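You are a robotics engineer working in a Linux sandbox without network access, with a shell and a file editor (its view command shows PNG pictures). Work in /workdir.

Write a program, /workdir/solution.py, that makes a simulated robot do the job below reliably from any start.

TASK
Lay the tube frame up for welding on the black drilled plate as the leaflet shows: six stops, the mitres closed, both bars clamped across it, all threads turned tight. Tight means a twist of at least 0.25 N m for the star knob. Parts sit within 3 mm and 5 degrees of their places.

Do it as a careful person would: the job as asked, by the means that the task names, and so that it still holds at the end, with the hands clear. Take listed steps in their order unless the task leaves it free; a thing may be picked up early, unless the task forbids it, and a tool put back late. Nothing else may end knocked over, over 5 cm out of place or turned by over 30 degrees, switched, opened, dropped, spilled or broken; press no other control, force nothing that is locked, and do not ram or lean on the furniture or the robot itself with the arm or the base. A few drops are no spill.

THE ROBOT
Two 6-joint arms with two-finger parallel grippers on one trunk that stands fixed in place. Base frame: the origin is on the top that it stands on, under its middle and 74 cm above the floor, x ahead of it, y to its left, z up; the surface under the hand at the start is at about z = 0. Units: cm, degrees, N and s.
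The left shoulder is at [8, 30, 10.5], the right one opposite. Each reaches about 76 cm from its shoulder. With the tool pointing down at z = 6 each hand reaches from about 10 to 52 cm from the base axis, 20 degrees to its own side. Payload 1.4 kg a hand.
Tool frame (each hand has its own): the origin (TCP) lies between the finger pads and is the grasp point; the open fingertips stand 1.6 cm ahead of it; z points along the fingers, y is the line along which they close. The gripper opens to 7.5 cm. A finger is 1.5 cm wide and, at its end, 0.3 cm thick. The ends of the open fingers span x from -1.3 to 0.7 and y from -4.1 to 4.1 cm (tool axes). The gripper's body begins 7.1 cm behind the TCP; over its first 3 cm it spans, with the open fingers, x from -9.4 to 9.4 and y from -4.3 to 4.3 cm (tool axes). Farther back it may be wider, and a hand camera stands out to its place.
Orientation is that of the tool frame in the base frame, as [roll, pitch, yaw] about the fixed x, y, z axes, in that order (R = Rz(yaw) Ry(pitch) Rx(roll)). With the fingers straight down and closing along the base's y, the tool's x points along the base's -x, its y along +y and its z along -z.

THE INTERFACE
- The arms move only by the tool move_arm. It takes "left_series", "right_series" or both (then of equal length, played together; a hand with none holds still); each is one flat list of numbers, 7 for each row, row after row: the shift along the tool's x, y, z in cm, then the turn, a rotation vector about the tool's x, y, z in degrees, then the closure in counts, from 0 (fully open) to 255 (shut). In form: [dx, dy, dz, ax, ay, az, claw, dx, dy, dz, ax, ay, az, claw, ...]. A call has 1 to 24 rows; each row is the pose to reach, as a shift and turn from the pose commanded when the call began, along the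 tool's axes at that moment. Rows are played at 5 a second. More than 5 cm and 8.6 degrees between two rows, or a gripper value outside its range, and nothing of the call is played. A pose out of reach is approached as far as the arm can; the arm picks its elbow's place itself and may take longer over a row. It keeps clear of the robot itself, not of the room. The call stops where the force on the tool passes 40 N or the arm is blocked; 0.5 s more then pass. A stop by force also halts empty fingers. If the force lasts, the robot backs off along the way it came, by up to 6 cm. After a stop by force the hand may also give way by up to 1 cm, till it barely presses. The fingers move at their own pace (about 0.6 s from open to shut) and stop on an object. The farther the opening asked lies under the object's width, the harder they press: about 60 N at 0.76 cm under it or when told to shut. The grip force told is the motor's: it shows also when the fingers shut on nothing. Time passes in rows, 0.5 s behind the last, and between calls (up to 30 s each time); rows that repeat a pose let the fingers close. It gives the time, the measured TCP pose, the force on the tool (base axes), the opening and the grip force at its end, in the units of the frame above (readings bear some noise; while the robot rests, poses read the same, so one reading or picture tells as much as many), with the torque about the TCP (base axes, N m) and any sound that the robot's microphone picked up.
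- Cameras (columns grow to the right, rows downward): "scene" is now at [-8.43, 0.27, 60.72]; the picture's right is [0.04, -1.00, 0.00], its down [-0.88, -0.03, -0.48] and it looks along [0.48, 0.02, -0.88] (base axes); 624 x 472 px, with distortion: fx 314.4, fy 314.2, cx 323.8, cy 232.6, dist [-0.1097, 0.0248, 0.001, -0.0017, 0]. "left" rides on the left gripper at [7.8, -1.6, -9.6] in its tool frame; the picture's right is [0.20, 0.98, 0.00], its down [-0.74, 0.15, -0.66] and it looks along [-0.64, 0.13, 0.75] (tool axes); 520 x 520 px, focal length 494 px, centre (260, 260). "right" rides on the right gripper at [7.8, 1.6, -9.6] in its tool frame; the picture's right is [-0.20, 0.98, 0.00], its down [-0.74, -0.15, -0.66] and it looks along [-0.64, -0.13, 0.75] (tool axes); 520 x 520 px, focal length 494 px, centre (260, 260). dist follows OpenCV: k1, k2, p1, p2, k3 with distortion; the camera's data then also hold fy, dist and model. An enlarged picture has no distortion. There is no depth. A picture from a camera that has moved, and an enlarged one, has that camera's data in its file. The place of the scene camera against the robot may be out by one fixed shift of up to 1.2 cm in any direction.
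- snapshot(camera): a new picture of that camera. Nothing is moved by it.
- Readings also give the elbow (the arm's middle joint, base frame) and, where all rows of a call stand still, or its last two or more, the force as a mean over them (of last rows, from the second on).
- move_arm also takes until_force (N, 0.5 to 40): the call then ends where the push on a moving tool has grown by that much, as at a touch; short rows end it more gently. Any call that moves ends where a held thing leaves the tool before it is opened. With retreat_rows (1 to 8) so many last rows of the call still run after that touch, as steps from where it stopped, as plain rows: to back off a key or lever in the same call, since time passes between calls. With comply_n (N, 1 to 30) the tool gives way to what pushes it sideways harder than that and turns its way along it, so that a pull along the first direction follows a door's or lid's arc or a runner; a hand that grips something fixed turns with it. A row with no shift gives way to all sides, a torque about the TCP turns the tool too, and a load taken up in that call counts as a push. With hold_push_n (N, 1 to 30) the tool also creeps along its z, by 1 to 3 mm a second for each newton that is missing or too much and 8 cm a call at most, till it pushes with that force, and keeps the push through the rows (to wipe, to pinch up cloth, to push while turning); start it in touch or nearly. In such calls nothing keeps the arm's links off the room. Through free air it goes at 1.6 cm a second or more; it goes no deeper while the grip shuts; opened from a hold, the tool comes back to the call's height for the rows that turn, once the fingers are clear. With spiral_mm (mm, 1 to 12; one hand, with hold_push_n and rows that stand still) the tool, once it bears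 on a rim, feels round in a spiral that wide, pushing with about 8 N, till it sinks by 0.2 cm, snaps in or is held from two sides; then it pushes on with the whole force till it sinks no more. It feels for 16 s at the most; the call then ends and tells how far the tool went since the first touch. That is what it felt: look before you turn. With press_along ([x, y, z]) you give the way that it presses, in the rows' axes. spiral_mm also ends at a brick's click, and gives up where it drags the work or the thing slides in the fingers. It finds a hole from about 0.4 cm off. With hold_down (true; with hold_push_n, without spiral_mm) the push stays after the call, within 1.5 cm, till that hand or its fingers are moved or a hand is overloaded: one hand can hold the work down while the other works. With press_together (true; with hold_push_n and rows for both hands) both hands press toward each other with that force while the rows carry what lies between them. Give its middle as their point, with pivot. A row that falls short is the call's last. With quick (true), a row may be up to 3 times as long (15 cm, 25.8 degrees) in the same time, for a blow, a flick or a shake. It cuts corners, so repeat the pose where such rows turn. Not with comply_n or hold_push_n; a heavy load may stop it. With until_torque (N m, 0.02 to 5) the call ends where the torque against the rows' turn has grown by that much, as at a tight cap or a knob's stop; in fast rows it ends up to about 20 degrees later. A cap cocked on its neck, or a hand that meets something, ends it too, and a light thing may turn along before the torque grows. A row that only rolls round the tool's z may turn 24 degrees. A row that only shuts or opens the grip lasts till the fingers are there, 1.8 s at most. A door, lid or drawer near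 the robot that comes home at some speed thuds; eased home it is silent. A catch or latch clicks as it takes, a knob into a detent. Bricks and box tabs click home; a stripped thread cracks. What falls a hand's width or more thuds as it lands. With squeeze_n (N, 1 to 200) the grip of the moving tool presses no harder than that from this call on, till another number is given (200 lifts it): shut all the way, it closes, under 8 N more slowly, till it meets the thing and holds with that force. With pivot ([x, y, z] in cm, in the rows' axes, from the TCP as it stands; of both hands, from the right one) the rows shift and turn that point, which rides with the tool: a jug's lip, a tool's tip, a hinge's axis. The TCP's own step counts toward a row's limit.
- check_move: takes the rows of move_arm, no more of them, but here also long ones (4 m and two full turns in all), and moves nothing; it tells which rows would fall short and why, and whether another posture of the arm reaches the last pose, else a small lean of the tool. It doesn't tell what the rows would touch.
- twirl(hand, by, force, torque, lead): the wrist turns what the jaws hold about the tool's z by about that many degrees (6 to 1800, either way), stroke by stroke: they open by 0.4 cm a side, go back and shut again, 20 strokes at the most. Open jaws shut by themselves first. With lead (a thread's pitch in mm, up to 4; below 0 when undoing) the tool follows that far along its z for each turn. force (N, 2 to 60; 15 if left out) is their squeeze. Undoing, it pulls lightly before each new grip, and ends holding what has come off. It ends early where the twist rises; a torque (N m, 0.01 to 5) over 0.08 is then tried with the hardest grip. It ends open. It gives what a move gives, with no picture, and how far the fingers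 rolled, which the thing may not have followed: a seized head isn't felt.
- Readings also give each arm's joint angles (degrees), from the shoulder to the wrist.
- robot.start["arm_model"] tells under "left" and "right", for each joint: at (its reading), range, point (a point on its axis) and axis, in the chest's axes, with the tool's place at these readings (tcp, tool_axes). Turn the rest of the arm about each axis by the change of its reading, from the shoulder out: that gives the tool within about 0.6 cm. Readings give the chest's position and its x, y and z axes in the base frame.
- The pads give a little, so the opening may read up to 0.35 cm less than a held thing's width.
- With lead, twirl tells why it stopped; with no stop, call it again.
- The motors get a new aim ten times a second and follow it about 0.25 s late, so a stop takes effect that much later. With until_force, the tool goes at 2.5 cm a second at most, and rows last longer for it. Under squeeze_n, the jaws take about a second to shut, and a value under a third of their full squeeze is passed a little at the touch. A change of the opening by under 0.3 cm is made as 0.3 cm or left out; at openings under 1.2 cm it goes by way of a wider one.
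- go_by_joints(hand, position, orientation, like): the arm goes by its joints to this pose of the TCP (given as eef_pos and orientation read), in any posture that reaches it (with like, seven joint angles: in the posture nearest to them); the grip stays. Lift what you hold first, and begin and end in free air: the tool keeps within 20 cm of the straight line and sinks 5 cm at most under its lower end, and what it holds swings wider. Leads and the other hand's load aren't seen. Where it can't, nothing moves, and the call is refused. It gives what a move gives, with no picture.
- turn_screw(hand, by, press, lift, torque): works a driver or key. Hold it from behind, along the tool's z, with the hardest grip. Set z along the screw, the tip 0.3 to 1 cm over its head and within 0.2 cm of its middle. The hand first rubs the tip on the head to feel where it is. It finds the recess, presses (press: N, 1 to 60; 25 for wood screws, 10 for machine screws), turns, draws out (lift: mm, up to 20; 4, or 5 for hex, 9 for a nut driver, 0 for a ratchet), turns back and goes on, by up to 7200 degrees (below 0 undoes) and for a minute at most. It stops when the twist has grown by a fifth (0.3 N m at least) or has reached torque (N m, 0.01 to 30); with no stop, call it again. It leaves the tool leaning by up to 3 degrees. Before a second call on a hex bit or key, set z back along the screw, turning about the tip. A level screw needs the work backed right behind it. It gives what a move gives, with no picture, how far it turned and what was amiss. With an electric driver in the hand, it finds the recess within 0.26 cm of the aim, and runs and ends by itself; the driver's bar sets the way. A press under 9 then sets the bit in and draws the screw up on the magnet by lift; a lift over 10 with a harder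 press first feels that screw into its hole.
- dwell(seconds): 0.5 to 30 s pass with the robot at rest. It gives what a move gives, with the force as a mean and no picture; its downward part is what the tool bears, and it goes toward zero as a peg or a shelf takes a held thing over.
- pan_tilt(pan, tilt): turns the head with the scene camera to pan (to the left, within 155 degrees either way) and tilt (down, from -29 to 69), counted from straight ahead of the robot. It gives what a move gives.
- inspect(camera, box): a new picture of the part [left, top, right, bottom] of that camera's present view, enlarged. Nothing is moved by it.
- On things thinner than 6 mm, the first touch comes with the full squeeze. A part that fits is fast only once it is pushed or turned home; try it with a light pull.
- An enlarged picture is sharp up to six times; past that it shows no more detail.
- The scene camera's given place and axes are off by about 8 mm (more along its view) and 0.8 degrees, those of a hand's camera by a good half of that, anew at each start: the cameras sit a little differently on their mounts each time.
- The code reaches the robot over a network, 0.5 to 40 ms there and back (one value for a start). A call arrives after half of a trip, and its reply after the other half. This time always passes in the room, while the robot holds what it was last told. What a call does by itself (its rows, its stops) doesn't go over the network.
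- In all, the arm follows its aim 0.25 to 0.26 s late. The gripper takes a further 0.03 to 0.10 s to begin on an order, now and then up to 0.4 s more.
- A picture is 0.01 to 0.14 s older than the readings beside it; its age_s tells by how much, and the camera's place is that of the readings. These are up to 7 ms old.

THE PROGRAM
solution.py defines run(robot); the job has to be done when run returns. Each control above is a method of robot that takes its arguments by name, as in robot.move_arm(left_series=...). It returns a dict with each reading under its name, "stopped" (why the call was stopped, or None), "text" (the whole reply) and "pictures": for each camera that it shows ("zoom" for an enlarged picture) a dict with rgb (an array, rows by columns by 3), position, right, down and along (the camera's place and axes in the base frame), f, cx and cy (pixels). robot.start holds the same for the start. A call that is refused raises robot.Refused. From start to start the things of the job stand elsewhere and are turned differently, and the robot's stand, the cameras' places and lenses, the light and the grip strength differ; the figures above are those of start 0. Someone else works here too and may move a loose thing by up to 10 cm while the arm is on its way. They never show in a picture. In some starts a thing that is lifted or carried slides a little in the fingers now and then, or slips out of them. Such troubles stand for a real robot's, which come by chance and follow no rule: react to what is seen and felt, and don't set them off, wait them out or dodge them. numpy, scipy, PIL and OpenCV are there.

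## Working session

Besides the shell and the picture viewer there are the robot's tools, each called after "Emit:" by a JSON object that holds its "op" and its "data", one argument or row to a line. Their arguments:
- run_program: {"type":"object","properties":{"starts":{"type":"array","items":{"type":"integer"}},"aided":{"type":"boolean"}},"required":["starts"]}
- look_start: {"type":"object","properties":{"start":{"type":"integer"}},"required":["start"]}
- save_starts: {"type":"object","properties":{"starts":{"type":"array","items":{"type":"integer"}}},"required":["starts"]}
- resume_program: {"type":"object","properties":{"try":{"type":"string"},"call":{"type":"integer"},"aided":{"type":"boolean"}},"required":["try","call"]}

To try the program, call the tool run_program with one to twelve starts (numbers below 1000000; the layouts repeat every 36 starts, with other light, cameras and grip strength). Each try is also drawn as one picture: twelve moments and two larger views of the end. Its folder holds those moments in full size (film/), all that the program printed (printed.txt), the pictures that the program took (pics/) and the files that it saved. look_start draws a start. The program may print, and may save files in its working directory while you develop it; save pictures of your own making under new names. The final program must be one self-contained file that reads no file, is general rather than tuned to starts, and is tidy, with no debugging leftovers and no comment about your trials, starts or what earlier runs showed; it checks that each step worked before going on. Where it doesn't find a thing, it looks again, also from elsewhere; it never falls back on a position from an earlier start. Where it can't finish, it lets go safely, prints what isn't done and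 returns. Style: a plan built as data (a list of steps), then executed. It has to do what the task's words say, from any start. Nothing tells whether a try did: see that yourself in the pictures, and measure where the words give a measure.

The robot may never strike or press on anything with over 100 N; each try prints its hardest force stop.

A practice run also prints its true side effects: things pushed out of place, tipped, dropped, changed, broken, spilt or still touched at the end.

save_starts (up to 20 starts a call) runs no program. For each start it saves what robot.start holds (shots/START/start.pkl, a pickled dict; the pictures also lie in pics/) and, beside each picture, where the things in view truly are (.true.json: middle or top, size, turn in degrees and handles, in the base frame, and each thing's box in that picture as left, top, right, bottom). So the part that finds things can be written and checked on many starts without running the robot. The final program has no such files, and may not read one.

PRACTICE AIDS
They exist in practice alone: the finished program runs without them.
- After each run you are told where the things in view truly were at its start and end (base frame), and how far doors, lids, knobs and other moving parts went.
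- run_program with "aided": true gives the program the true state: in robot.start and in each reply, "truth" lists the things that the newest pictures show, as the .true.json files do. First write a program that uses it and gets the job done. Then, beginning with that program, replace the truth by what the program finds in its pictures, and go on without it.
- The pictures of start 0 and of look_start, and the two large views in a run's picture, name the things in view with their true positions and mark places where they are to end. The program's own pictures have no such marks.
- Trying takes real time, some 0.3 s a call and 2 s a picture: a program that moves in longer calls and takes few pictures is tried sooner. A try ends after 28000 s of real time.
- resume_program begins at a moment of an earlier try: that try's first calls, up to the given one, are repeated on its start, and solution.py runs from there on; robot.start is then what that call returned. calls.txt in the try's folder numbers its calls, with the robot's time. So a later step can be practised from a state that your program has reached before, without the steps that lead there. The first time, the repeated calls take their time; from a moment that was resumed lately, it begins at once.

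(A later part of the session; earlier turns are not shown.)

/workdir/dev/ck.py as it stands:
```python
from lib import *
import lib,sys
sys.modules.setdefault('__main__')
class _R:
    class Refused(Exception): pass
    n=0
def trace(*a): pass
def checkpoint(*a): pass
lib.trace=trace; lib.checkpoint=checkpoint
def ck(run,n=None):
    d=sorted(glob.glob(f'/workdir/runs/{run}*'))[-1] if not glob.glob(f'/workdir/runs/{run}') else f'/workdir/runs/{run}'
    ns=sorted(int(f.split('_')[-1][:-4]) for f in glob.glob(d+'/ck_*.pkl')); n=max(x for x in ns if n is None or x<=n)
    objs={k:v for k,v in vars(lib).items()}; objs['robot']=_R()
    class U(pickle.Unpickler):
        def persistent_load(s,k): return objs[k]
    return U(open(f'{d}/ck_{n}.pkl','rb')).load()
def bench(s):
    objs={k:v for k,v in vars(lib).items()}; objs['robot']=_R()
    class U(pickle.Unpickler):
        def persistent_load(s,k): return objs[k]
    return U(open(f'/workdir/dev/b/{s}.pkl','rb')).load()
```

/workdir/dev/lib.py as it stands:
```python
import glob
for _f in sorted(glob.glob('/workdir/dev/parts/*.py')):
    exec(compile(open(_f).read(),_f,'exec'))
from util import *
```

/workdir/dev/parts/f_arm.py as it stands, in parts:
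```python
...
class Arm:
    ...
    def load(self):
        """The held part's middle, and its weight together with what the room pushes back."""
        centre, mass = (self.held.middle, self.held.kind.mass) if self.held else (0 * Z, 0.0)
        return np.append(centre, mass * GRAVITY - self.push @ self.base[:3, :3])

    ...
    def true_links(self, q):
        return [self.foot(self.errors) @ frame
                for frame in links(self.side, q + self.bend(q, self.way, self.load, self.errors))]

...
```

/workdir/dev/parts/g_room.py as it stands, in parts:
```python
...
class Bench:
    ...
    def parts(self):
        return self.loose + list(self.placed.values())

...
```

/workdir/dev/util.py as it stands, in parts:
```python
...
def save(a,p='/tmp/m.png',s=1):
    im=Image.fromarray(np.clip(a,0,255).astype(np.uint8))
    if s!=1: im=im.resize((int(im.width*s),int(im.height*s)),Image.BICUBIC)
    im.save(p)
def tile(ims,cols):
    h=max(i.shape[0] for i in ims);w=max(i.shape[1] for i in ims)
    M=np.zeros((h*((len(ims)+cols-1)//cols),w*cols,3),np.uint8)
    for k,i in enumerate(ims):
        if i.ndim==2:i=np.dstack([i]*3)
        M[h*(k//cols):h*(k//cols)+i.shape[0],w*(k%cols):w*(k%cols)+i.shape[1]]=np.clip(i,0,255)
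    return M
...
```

View /tmp/m.png

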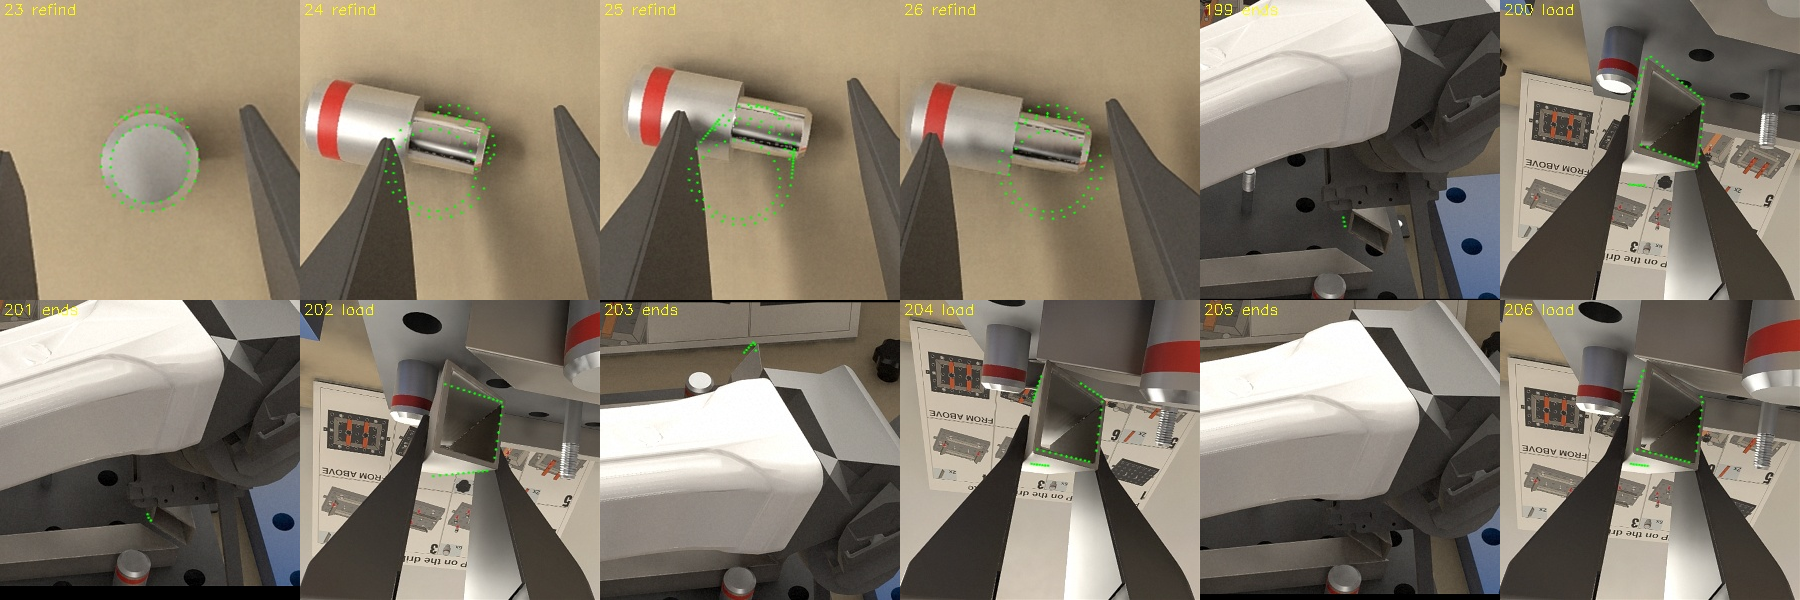

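```bash
cd /workdir/dev; sed -n '208,222p' ../runs/034_start25/calls.txt | cut -c1-200; ls ../runs/034_start25/ ../runs/034_start25/film | head -60 | tr '\n' ' '; cat > t1.py <<'E'
from ck import *
np.set_printoptions(precision=1,suppress=True,linewidth=170)
L=pickle.load(open(f'/workdir/runs/034_start25/lags.pkl','rb'))
b=ck('034_start25',205); a=b.arms['left']
for i,e in enumerate(L):
    if e['side']=='left' and i>20 and i<120: print(i,e['by'],e['q0'],e['orders'][-1],e['q'],a.true_links(e['q'])[-1][:3,3])
print(b.base[:3,3]); print([(p.kind.name,p.middle) for p in b.parts()])
E
python3 t1.py; grep -E "truth" ../runs/034_start25/trace.txt | head -3 | cut -c1-800
```

```text
208 462.7 s move_arm
209 462.7 s snapshot
210 463.5 s go_by_joints
211 463.5 s check_move
212 475.8 s move_arm
213 479.8 s move_arm
214 481.3 s move_arm
215 486.7 s move_arm
216 491.6 s move_arm
217 492.4 s go_by_joints
218 493.3 s move_arm
219 494.2 s move_arm
220 499.6 s move_arm
221 503.0 s move_arm
222 503.0 s inspect
../runs/034_start25/: calls.txt ck_101.pkl ck_121.pkl ck_148.pkl ck_178.pkl ck_200.pkl ck_238.pkl ck_264.pkl ck_294.pkl ck_30.pkl ck_344.pkl ck_383.pkl ck_417.pkl ck_459.pkl ck_52.pkl ck_527.pkl ck_539.pkl ck_568.pkl ck_582.pkl ck_587.pkl ck_595.pkl ck_622.pkl ck_641.pkl ck_666.pkl ck_697.pkl ck_722.pkl ck_740.pkl ck_79.pkl cks.txt film film.png lags.pkl pics printed.txt solution.py tr trace.txt  ../runs/034_start25/film: 00_0s.png 01_40s.png 02_106s.png 03_137s.png 04_208s.png 05_262s.png 06_389s.png 07_492s.png 08_693s.png 09_857s.png 10_1112s.png 11_1188s.png 49 ['swing', 'travel'] [146.3  38.7  30.9  59.   -0.5   0.1] [-83.4  48.1  40.3  65.9  10.   24.1] [-83.4  48.9  39.7  65.9   9.9  23.7] [-20.1   8.1  10. ]
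50 ['swing', 'travel'] [-83.4  48.9  39.7  65.9   9.9  23.7] [-81.6  53.8  34.4  61.5   8.8  22. ] [-81.7  53.9  33.1  62.6   8.9  22.4] [-18.3   5.1   9.3]
51 ['stroke', 'grip'] [-81.7  53.9  33.1  62.6   8.9  22.4] [-81.6  52.9  45.1  53.4   9.5  22.8] [-81.7  53.7  44.6  53.8   9.1  22.4] [-18.2   5.4   4.2]
52 ['slide', 'rise'] [-81.7  53.8  44.2  54.5   9.1  22.5] [-81.5  56.2  25.8  67.7   9.6  22.8] [-81.5  55.7  26.6  67.5   9.2  22.4] [-18.1   5.4  10.6]
53 ['swing', 'travel'] [-81.5  55.7  26.6  67.5   9.2  22.4] [-60.2  49.3  27.4  51.8  -8.8  -5.6] [-60.1  49.4  30.4  52.1  -8.5  -5.4] [ 0.5  7.1 17.3]
54 ['swing', 'travel'] [-60.1  49.4  30.4  52.1  -8.5  -5.4] [-57.   49.9  32.9  69.3  -7.5 -14.7] [-57.1  50.7  32.1  70.1  -7.8 -14.5] [ 0.1 15.1 12.1]
55 ['stroke', 'approach'] [-57.1  50.7  32.1  70.1  -7.8 -14.5] [-57.6  47.   43.4  60.3  -6.  -13.9] [-57.7  48.5  43.6  60.9  -6.4 -14.4] [ 0.2 14.7  8.9]
56 ['stroke', 'approach'] [-57.7  48.5  43.6  60.9  -6.4 -14.4] [-57.7  45.4  45.9  58.8  -5.9 -13.8] [-57.9  46.7  46.1  59.4  -6.  -14.3] [-0.  14.8  9.3]
57 ['stroke', 'approach'] [-57.9  46.7  46.1  59.4  -6.  -14.3] [-57.7  44.9  50.5  54.9  -6.2 -13.8] [-57.8  46.9  48.9  57.   -6.3 -14.2] [-0.  14.8  7.8]
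58 ['slide', 'touch_down'] [-57.8  46.9  48.9  57.   -6.3 -14.2] [-57.7  44.6  54.   51.7  -6.2 -13.8] [-57.9  46.3  52.6  53.8  -6.2 -14.2] [-0.  14.8  6.7]
59 ['let_go', 'leave_in'] [-57.9  46.3  52.6  53.8  -6.2 -14.2] [-57.9  46.3  52.6  53.8  -6.2 -14.2] [-58.   46.3  52.7  53.9  -6.3 -14.1] [-0.2 14.8  6.6]
60 ['slide', 'rise'] [-57.9  46.4  52.9  53.6  -6.3 -14.2] [-57.8  53.2  26.7  73.6  -6.1 -13.7] [-57.9  51.6  29.1  72.2  -6.1 -13.9] [-0.3 15.  12.6]
61 ['swing', 'travel'] [-57.9  51.6  29.1  72.2  -6.1 -13.9] [146.3  39.3  30.5  59.6   0.4   0.4] [146.2  38.9  31.4  59.6   0.4   0.1] [-73.   89.   24.9]
95 ['recover', 'execute'] [22.1 44.2 36.5 62.1 22.1 61.4] [22.1 44.2 36.5 62.1 22.1 61.4] [22.2 44.  37.  61.5 21.3 61.4] [23.  82.6 17.9]
97 ['swing', 'travel'] [22.2 44.  37.  61.5 21.3 61.4] [146.3  39.3  29.5  59.6  -0.4  -0.4] [146.3  39.8  28.9  60.2  -0.5   0.1] [-73.2  89.3  25.5]
98 ['swing', 'travel'] [146.3  39.8  28.9  60.2  -0.4  -0.2] [-72.6  32.3  59.8  43.1 -15.8  52. ] [-72.7  33.3  59.2  43.6 -15.4  52. ] [-18.5   5.5  17.9]
99 ['swing', 'travel'] [-72.7  33.3  59.2  43.6 -15.4  52. ] [-72.1  41.6  59.8  43.1 -15.8  51.2] [-72.5  40.9  60.   43.2 -15.7  51.6] [-18.3   5.2  10.5]
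100 ['swing', 'travel'] [-72.5  40.9  60.   43.2 -15.7  51.6] [-75.8  57.   35.5  50.9 -13.3  54.7] [-75.7  55.5  37.5  49.4 -13.7  54.4] [-19.7   0.1   9.1]
101 ['stroke', 'grip'] [-75.7  55.5  37.5  49.4 -13.7  54.4] [-77.8  64.6  30.1  47.4 -12.2  56.4] [-77.6  64.   30.6  47.2 -12.4  56.1] [-20.9  -2.4   5. ]
102 ['slide', 'rise'] [-77.6  63.9  31.   45.9 -12.8  56.6] [-74.7  53.1  38.   48.5 -15.3  54.2] [-74.7  54.3  39.   48.5 -14.5  54.3] [-19.    0.3   9.6]
103 ['swing', 'travel'] [-74.7  54.3  39.   48.5 -14.5  54.3] [-68.8  37.9  33.5  79.2  -4.1 -19.3] [-68.9  38.5  35.2  78.8  -4.2 -18.8] [-10.3  15.7  19.8]
104 ['swing', 'travel'] [-68.9  38.5  35.2  78.8  -4.2 -18.8] [-68.8  47.2  33.5  79.5  -5.  -19.3] [-68.9  46.7  34.2  79.5  -4.7 -19.1] [-10.   15.   13.7]
105 ['stroke', 'approach'] [-68.9  46.7  34.2  79.5  -4.7 -19.1] [-69.3  49.9  33.1  79.2  -3.2 -18.3] [-69.5  52.   31.4  80.6  -3.4 -18.5] [-10.   14.6  10.7]
106 ['stroke', 'approach'] [-69.5  52.   31.4  80.6  -3.4 -18.5] [-69.4  48.4  35.4  77.8  -3.4 -18.1] [-69.6  49.9  34.5  78.8  -3.8 -18.3] [-10.3  14.6  11. ]
107 ['stroke', 'approach'] [-69.6  49.9  34.5  78.8  -3.8 -18.3] [-69.2  47.8  36.6  77.1  -3.5 -18.3] [-69.4  50.1  34.9  78.6  -4.  -18.5] [-10.1  14.7  10.7]
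108 ['stroke', 'approach'] [-69.4  50.1  34.9  78.6  -4.  -18.5] [-69.3  45.9  43.8  71.9  -3.3 -18.3] [-69.5  47.7  43.2  72.7  -3.7 -18.5] [-10.1  14.8   9.1]
109 ['slide', 'touch_down'] [-69.5  47.7  43.2  72.7  -3.7 -18.5] [-69.3  44.9  48.5  68.1  -3.3 -18.3] [-69.5  46.   48.   69.   -3.7 -18.5] [-10.2  14.8   8.2]
110 ['let_go', 'deliver'] [-69.5  46.   48.   69.   -3.7 -18.5] [-69.5  46.   48.   69.   -3.7 -18.5] [-69.5  46.1  48.   69.1  -3.8 -18.5] [-10.3  14.8   8.2]
111 ['slide', 'rise'] [-69.5  46.1  47.8  69.2  -3.9 -18.5] [-69.9  51.8  23.3  86.3  -3.4 -18.2] [-69.7  51.3  23.8  82.4  -3.4 -18.2] [-9.9 13.5 14.6]
112 ['swing', 'travel'] [-69.7  51.3  23.8  82.4  -3.4 -18.2] [146.2  39.3  30.5  59.6   0.4   0.4] [146.3  39.1  32.3  58.8   0.3   0.1] [-73.2  89.1  24.3]
[-34.3  29.3   0. ]
[('clamp bar', array([ -2.5, -44. ,   0.7])), ('clamp bar', array([ -0.5, -38.7,   0.7])), ('blue block', array([ -4.5, -26.4,   1.4])), ('long tube', array([-3.2, 31.4,  1.2])), ('short tube', array([-9.2, 51.7,  1.2])), ('stop pin', array([-20.8,  -2.5,   2.7])), ('short tube', array([-14.5,  39.6,   1.2])), ('star knob', array([-13.7, -51.2,   1.5])), ('long tube', array([-9.4, 21. ,  1.2])), ('star knob', array([  7.8, -29.3,   1.5])), ('stop pin', array([-10. , -10. ,   5.1])), ('stop pin', array([-10. ,  10. ,   5.1])), ('stop pin', array([-0. , 15. ,  5.1])), ('stop pin', array([ -0., -15.,   5.])), ('stop pin', array([ 10. , -10. ,   5.1]))]
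[12] truth [('stop p', 49.0, -49.1, 2.7, -74.0, 0), ('stop p', 20.6, -39.0, 2.7, 56.0, 0), ('stop p', 13.7, -31.5, 2.7, 136.0, 0), ('stop p', 18.1, -54.2, 2.7, -165.0, 0), ('stop p', 16.2, -23.6, 2.7, -120.0, 0), ('stop p', 51.8, -74.4, 2.7, -8.0, 0), ('long m', 25.1, -8.0, 1.3, 18.0, 0), ('long m', 31.3, 2.4, 1.3, -6.0, 0), ('short ', 20.0, 10.6, 1.3, -1.0, 0), ('short ', 25.3, 22.7, 1.3, 68.0, 0), ('orange', 34.0, -67.6, 0.7, -90.0, 0), ('orange', 32.0, -72.9, 0.7, -98.0, 0), ('star k', 20.8, -80.1, 1.5, -145.0, 0), ('star k', 42.2, -58.3, 1.5, 14.0, 0)]
[30] truth [('stop p', 49.0, -49.1, 2.7, -74.0, 0), ('stop p', 20.6, -39.0, 2.7, 56.0, 0), ('stop p', 13.7, -31.5, 2.7, 136.0, 0), ('stop p', 18.1, -54.2, 2.7, -165.0, 0), ('stop p', 16.2, -23.6, 2.7, -120.0, 0), ('stop p', 51.8, -74.4, 2.7, -8.0, 0), ('long m', 25.1, -8.0, 1.3, 18.0, 0), ('long m', 31.3, 2.4, 1.3, -6.0, 0), ('short ', 20.0, 10.6, 1.3, -1.0, 0), ('short ', 25.3, 22.7, 1.3, 68.0, 0), ('orange', 34.0, -67.6, 0.7, -90.0, 0), ('orange', 32.0, -72.9, 0.7, -98.0, 0), ('star k', 20.8, -80.1, 1.5, -145.0, 0), ('star k', 42.2, -58.3, 1.5, 14.0, 0)]
[238] truth [('stop p', 24.5, -19.0, 5.0, 1.0, 0), ('stop p', 44.5, -39.0, 5.0, -65.0, 0), ('stop p', 13.7, -31.5, 2.7, 136.0, 0), ('stop p', 24.5, -39.0, 5.0, 19.0, 0), ('stop p', 34.5, -14.0, 5.0, -134.0, 0), ('stop p', 34.5, -44.0, 5.0, 99.0, 0), ('long m', 25.1, -8.0, 1.3, 18.0, 0), ('long m', 31.3, 2.4, 1.3, -6.0, 0), ('short ', 20.0, 10.6, 1.3, -1.0, 0), ('short ', 25.3, 22.7, 1.3, 68.0, 0), ('orange', 34.0, -67.6, 0.7, -90.0, 0), ('orange', 32.0, -72.9, 0.7, -98.0, 0), ('star k', 20.8, -80.1, 1.5, -145.0, 0), ('star k', 42.2, -58.3, 1.5, 14.0, 0)]
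```

```bash
cd /workdir/dev; python3 - <<'E'
from util import *
a=np.array(Image.open('../runs/034_start25/film/07_492s.png').convert('RGB')); b=np.array(Image.open(sorted(glob.glob('../runs/034_start25/tr/pano*'))[1]).convert('RGB'))
b=cv2.resize(b,None,fx=0.42,fy=0.42,interpolation=cv2.INTER_AREA)
print(a.shape,b.shape); save(tile([a,b],2))
E
```

```text
(400, 640, 3) (731, 1075, 3)
```

View /tmp/m.png

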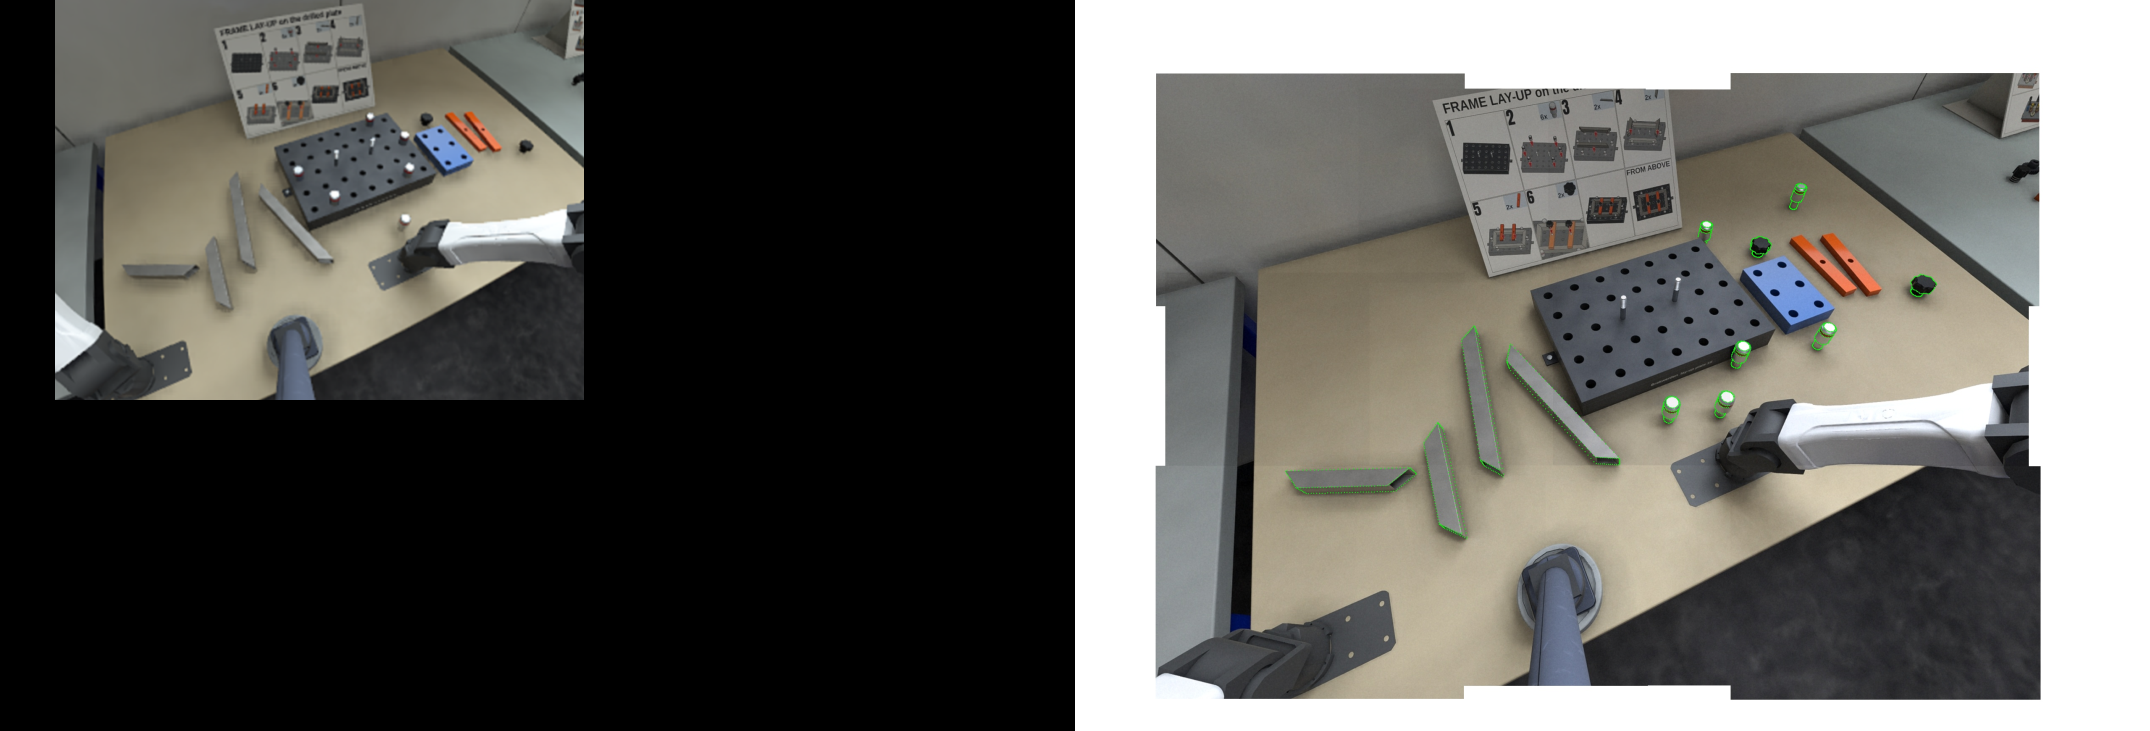

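```bash
cd /workdir/dev; cat > ../solution.py <<'E'
import numpy as np, cv2, pickle
def run(robot):
    out=[]
    for pan,tilt in ((60,30),(135,30),(-135,30),(-60,30)):
        robot.pan_tilt(pan=pan,tilt=tilt)
        out.append(robot.snapshot(camera="scene")["pictures"]["scene"])
    pickle.dump(out,open("side.pkl","wb"))
E
```

```text
(no output)
```

Emit:
{"op": "run_program", "data": {
  "starts": [25,12,24,15,22,0],
  "aided": true
}}

```text
start 25: the program ran to its end; ended at 10 s after 8 calls; force stops 0; side effects: none; picture: runs/035_start25/film.png
truly, at the start (base frame, cm): stop pin middle [49.0, -49.1, 2.7], turned -74.0 degrees; stop pin middle [20.6, -39.0, 2.7], turned 56.0 degrees; stop pin middle [13.7, -31.5, 2.7], turned 136.0 degrees; stop pin middle [18.1, -54.2, 2.7], turned -165.0 degrees; stop pin middle [16.2, -23.6, 2.7], turned -120.0 degrees; stop pin middle [51.8, -74.4, 2.7], turned -8.0 degrees; long mitred tube middle [25.1, -8.0, 1.3], turned 18.0 degrees; long mitred tube middle [31.3, 2.4, 1.3], turned -6.0 degrees; short mitred tube middle [20.0, 10.6, 1.3], turned -1.0 degrees; short mitred tube middle [25.3, 22.7, 1.3], turned 68.0 degrees; orange clamp bar middle [34.0, -67.6, 0.7], turned -90.0 degrees; orange clamp bar middle [32.0, -72.9, 0.7], turned -98.0 degrees; star knob middle [20.8, -80.1, 1.5], turned -145.0 degrees; star knob middle [42.2, -58.3, 1.5], turned 14.0 degrees
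truly, at the end (base frame, cm): stop pin middle [49.0, -49.1, 2.7], turned -74.0 degrees; stop pin middle [20.6, -39.0, 2.7], turned 56.0 degrees; stop pin middle [13.7, -31.5, 2.7], turned 136.0 degrees; stop pin middle [18.1, -54.2, 2.7], turned -165.0 degrees; stop pin middle [16.2, -23.6, 2.7], turned -120.0 degrees; stop pin middle [51.8, -74.4, 2.7], turned -8.0 degrees; orange clamp bar middle [34.0, -67.6, 0.7], turned -90.0 degrees; orange clamp bar middle [32.0, -72.9, 0.7], turned -98.0 degrees; star knob middle [20.8, -80.1, 1.5], turned -145.0 degrees; star knob middle [42.2, -58.3, 1.5], turned 14.0 degrees

start 12: the program ran to its end; ended at 10 s after 8 calls; force stops 0; side effects: none; picture: runs/035_start12/film.png
truly, at the start (base frame, cm): stop pin middle [50.5, -58.3, 2.7], turned -119.0 degrees; stop pin middle [43.3, -50.8, 2.7], turned 139.0 degrees; stop pin middle [8.1, -47.9, 2.7], turned -23.0 degrees; stop pin middle [20.9, -70.0, 2.7], turned -69.0 degrees; stop pin middle [25.2, -47.9, 2.7], turned 80.0 degrees; long mitred tube middle [37.2, -6.1, 1.3], turned -7.0 degrees; long mitred tube middle [37.9, 0.2, 1.3], turned 1.0 degrees; short mitred tube middle [43.6, 8.2, 1.3], turned 21.0 degrees; short mitred tube middle [25.0, 18.5, 1.3], turned -63.0 degrees; orange clamp bar middle [31.5, -65.0, 0.7], turned -89.0 degrees; orange clamp bar middle [34.2, -70.5, 0.7], turned -85.0 degrees; star knob middle [49.1, -17.4, 1.5], turned -90.0 degrees; star knob middle [56.7, -61.3, 1.5], turned -110.0 degrees; yellow spatter cup middle [30.5, 67.5, 1.7], turned -82.0 degrees
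truly, at the end (base frame, cm): stop pin middle [50.5, -58.3, 2.7], turned -119.0 degrees; stop pin middle [43.3, -50.8, 2.7], turned 139.0 degrees; stop pin middle [15.4, -51.3, 2.7], turned 172.0 degrees; stop pin middle [8.1, -47.9, 2.7], turned -23.0 degrees; stop pin middle [20.9, -70.0, 2.7], turned -69.0 degrees; stop pin middle [25.2, -47.9, 2.7], turned 80.0 degrees; long mitred tube middle [37.2, -6.1, 1.3], turned -7.0 degrees; long mitred tube middle [37.9, 0.2, 1.3], turned 1.0 degrees; orange clamp bar middle [31.5, -65.0, 0.7], turned -89.0 degrees; orange clamp bar middle [34.2, -70.5, 0.7], turned -85.0 degrees; star knob middle [49.1, -17.4, 1.5], turned -90.0 degrees; star knob middle [56.7, -61.3, 1.5], turned -110.0 degrees

start 24: the program ran to its end; ended at 10 s after 8 calls; force stops 0; side effects: none; picture: runs/035_start24/film.png
truly, at the start (base frame, cm): stop pin middle [56.6, -7.6, 2.7], turned -109.0 degrees; stop pin middle [35.6, -15.3, 2.7], turned 133.0 degrees; stop pin middle [18.3, 4.2, 2.7], turned -105.0 degrees; stop pin middle [24.7, 2.1, 2.7], turned 81.0 degrees; stop pin middle [16.4, 13.7, 2.7], turned 105.0 degrees; stop pin middle [14.1, -8.6, 1.2], turned -103.0 degrees; long mitred tube middle [24.3, 44.2, 1.3], turned 4.0 degrees; long mitred tube middle [18.1, 51.3, 1.3], turned 3.0 degrees; short mitred tube middle [40.9, 59.5, 1.3], turned -19.0 degrees; short mitred tube middle [15.2, 68.4, 1.3], turned 1.0 degrees; orange clamp bar middle [30.7, -25.7, 0.7], turned -98.0 degrees; orange clamp bar middle [62.8, -17.8, 0.7], turned 98.0 degrees; star knob middle [43.0, -2.6, 1.5], turned 80.0 degrees; star knob middle [49.3, 18.2, 1.5], turned -70.0 degrees; frame leaflet middle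 [65.0, 20.5, 13.3], turned -85.0 degrees
truly, at the end (base frame, cm): stop pin middle [56.6, -7.6, 2.7], turned -109.0 degrees; stop pin middle [35.6, -15.3, 2.7], turned 133.0 degrees; orange clamp bar middle [30.7, -25.7, 0.7], turned -98.0 degrees; orange clamp bar middle [62.8, -17.8, 0.7], turned 98.0 degrees; star knob middle [49.3, 18.2, 1.5], turned -70.0 degrees; frame leaflet middle [65.0, 20.5, 13.3], turned -85.0 degrees

start 15: the program ran to its end; ended at 10 s after 8 calls; force stops 0; side effects: none; picture: runs/035_start15/film.png
truly, at the start (base frame, cm): stop pin middle [20.7, 3.7, 2.7], turned 44.0 degrees; stop pin middle [44.7, 2.3, 2.7], turned -158.0 degrees; stop pin middle [14.2, 9.1, 2.7], turned -140.0 degrees; stop pin middle [17.1, -13.8, 2.7], turned 94.0 degrees; stop pin middle [20.0, -2.1, 2.7], turned 131.0 degrees; stop pin middle [36.7, 0.6, 2.7], turned 64.0 degrees; long mitred tube middle [15.5, 45.1, 1.3], turned -1.0 degrees; long mitred tube middle [33.2, 50.9, 1.3], turned -4.0 degrees; short mitred tube middle [42.1, 66.1, 1.3], turned 103.0 degrees; short mitred tube middle [26.6, 66.5, 1.3], turned -144.0 degrees; orange clamp bar middle [26.0, -22.2, 0.7], turned -10.0 degrees; orange clamp bar middle [50.6, -21.0, 0.7], turned 87.0 degrees; star knob middle [44.3, -7.5, 1.5], turned 64.0 degrees; star knob middle [52.3, -14.9, 1.5], turned -30.0 degrees; frame leaflet middle [65.2, 15.4, 13.3], turned -87.0 degrees
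truly, at the end (base frame, cm): orange clamp bar middle [26.0, -22.2, 0.7], turned -10.0 degrees; orange clamp bar middle [50.6, -21.0, 0.7], turned 87.0 degrees; star knob middle [44.3, -7.5, 1.5], turned 64.0 degrees; star knob middle [52.3, -14.9, 1.5], turned -30.0 degrees; frame leaflet middle [65.2, 15.4, 13.3], turned -87.0 degrees

start 22: the program ran to its end; ended at 10 s after 8 calls; force stops 0; side effects: none; picture: runs/035_start22/film.png
truly, at the start (base frame, cm): stop pin middle [48.9, -27.6, 2.7], turned 15.0 degrees; stop pin middle [16.1, -31.9, 2.7], turned 1.0 degrees; stop pin middle [5.7, -59.7, 2.7], turned -60.0 degrees; stop pin middle [20.8, -66.2, 2.7], turned -70.0 degrees; stop pin middle [45.3, -74.1, 2.7], turned 0.0 degrees; stop pin middle [27.0, -48.6, 2.7], turned -91.0 degrees; long mitred tube middle [20.0, -7.1, 1.3], turned 14.0 degrees; long mitred tube middle [35.0, 2.0, 1.3], turned 6.0 degrees; short mitred tube middle [44.4, 10.0, 1.3], turned 178.0 degrees; short mitred tube middle [38.4, 23.8, 1.3], turned -4.0 degrees; orange clamp bar middle [13.5, -55.0, 0.7], turned 16.0 degrees; orange clamp bar middle [29.2, -71.2, 0.7], turned -89.0 degrees; star knob middle [43.7, -51.4, 1.5], turned -109.0 degrees
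truly, at the end (base frame, cm): stop pin middle [48.9, -27.6, 2.7], turned 15.0 degrees; stop pin middle [16.1, -31.9, 2.7], turned 1.0 degrees; stop pin middle [5.7, -59.7, 2.7], turned -60.0 degrees; stop pin middle [20.8, -66.2, 2.7], turned -70.0 degrees; stop pin middle [45.3, -74.1, 2.7], turned 0.0 degrees; short mitred tube middle [38.4, 23.8, 1.3], turned -4.0 degrees; orange clamp bar middle [13.5, -55.0, 0.7], turned 16.0 degrees; orange clamp bar middle [29.2, -71.2, 0.7], turned -89.0 degrees; star knob middle [43.7, -51.4, 1.5], turned -109.0 degrees

start 0: the program ran to its end; ended at 10 s after 8 calls; force stops 0; side effects: none; picture: runs/035_start0/film.png
truly, at the start (base frame, cm): stop pin middle [38.0, -14.8, 2.7], turned -18.0 degrees; stop pin middle [37.7, -27.5, 2.7], turned 29.0 degrees; stop pin middle [10.0, 5.7, 2.7], turned 88.0 degrees; stop pin middle [50.9, -36.3, 2.7], turned 85.0 degrees; stop pin middle [44.1, -15.7, 2.7], turned 89.0 degrees; stop pin middle [24.1, -26.5, 2.7], turned 148.0 degrees; long mitred tube middle [28.3, 29.7, 1.3], turned 6.0 degrees; long mitred tube middle [35.4, 36.6, 1.3], turned 4.0 degrees; short mitred tube middle [26.8, 42.9, 1.3], turned -4.0 degrees; short mitred tube middle [36.9, 48.9, 1.3], turned -175.0 degrees; orange clamp bar middle [8.0, -14.3, 0.7], turned -132.0 degrees; orange clamp bar middle [20.6, -36.7, 0.7], turned -94.0 degrees; star knob middle [56.4, -20.0, 1.5], turned 64.0 degrees; frame leaflet middle [55.9, 11.0, 13.3], turned -84.0 degrees
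truly, at the end (base frame, cm): stop pin middle [38.0, -14.8, 2.7], turned -18.0 degrees; stop pin middle [37.7, -27.5, 2.7], turned 29.0 degrees; stop pin middle [50.9, -36.3, 2.7], turned 85.0 degrees; stop pin middle [44.1, -15.7, 2.7], turned 89.0 degrees; stop pin middle [24.1, -26.5, 2.7], turned 148.0 degrees; long mitred tube middle [28.3, 29.7, 1.3], turned 6.0 degrees; long mitred tube middle [35.4, 36.6, 1.3], turned 4.0 degrees; star knob middle [23.5, -43.3, 1.5], turned 85.0 degrees; star knob middle [56.4, -20.0, 1.5], turned 64.0 degrees; frame leaflet middle [55.9, 11.0, 13.3], turned -84.0 degrees
```

```bash
cd /workdir/dev; python3 - <<'E'
from util import *
ims=[]
for s in (25,12,24,15,22,0):
    o=pickle.load(open(f'../runs/035_start{s}/side.pkl','rb'))
    ims+=[cv2.resize((255*(p['rgb']/255)**0.7).astype(np.uint8),None,fx=0.7,fy=0.7,interpolation=cv2.INTER_AREA) for p in (o[1],o[0],o[3],o[2])]
save(tile(ims,4))
E
```

```text
(no output)
```

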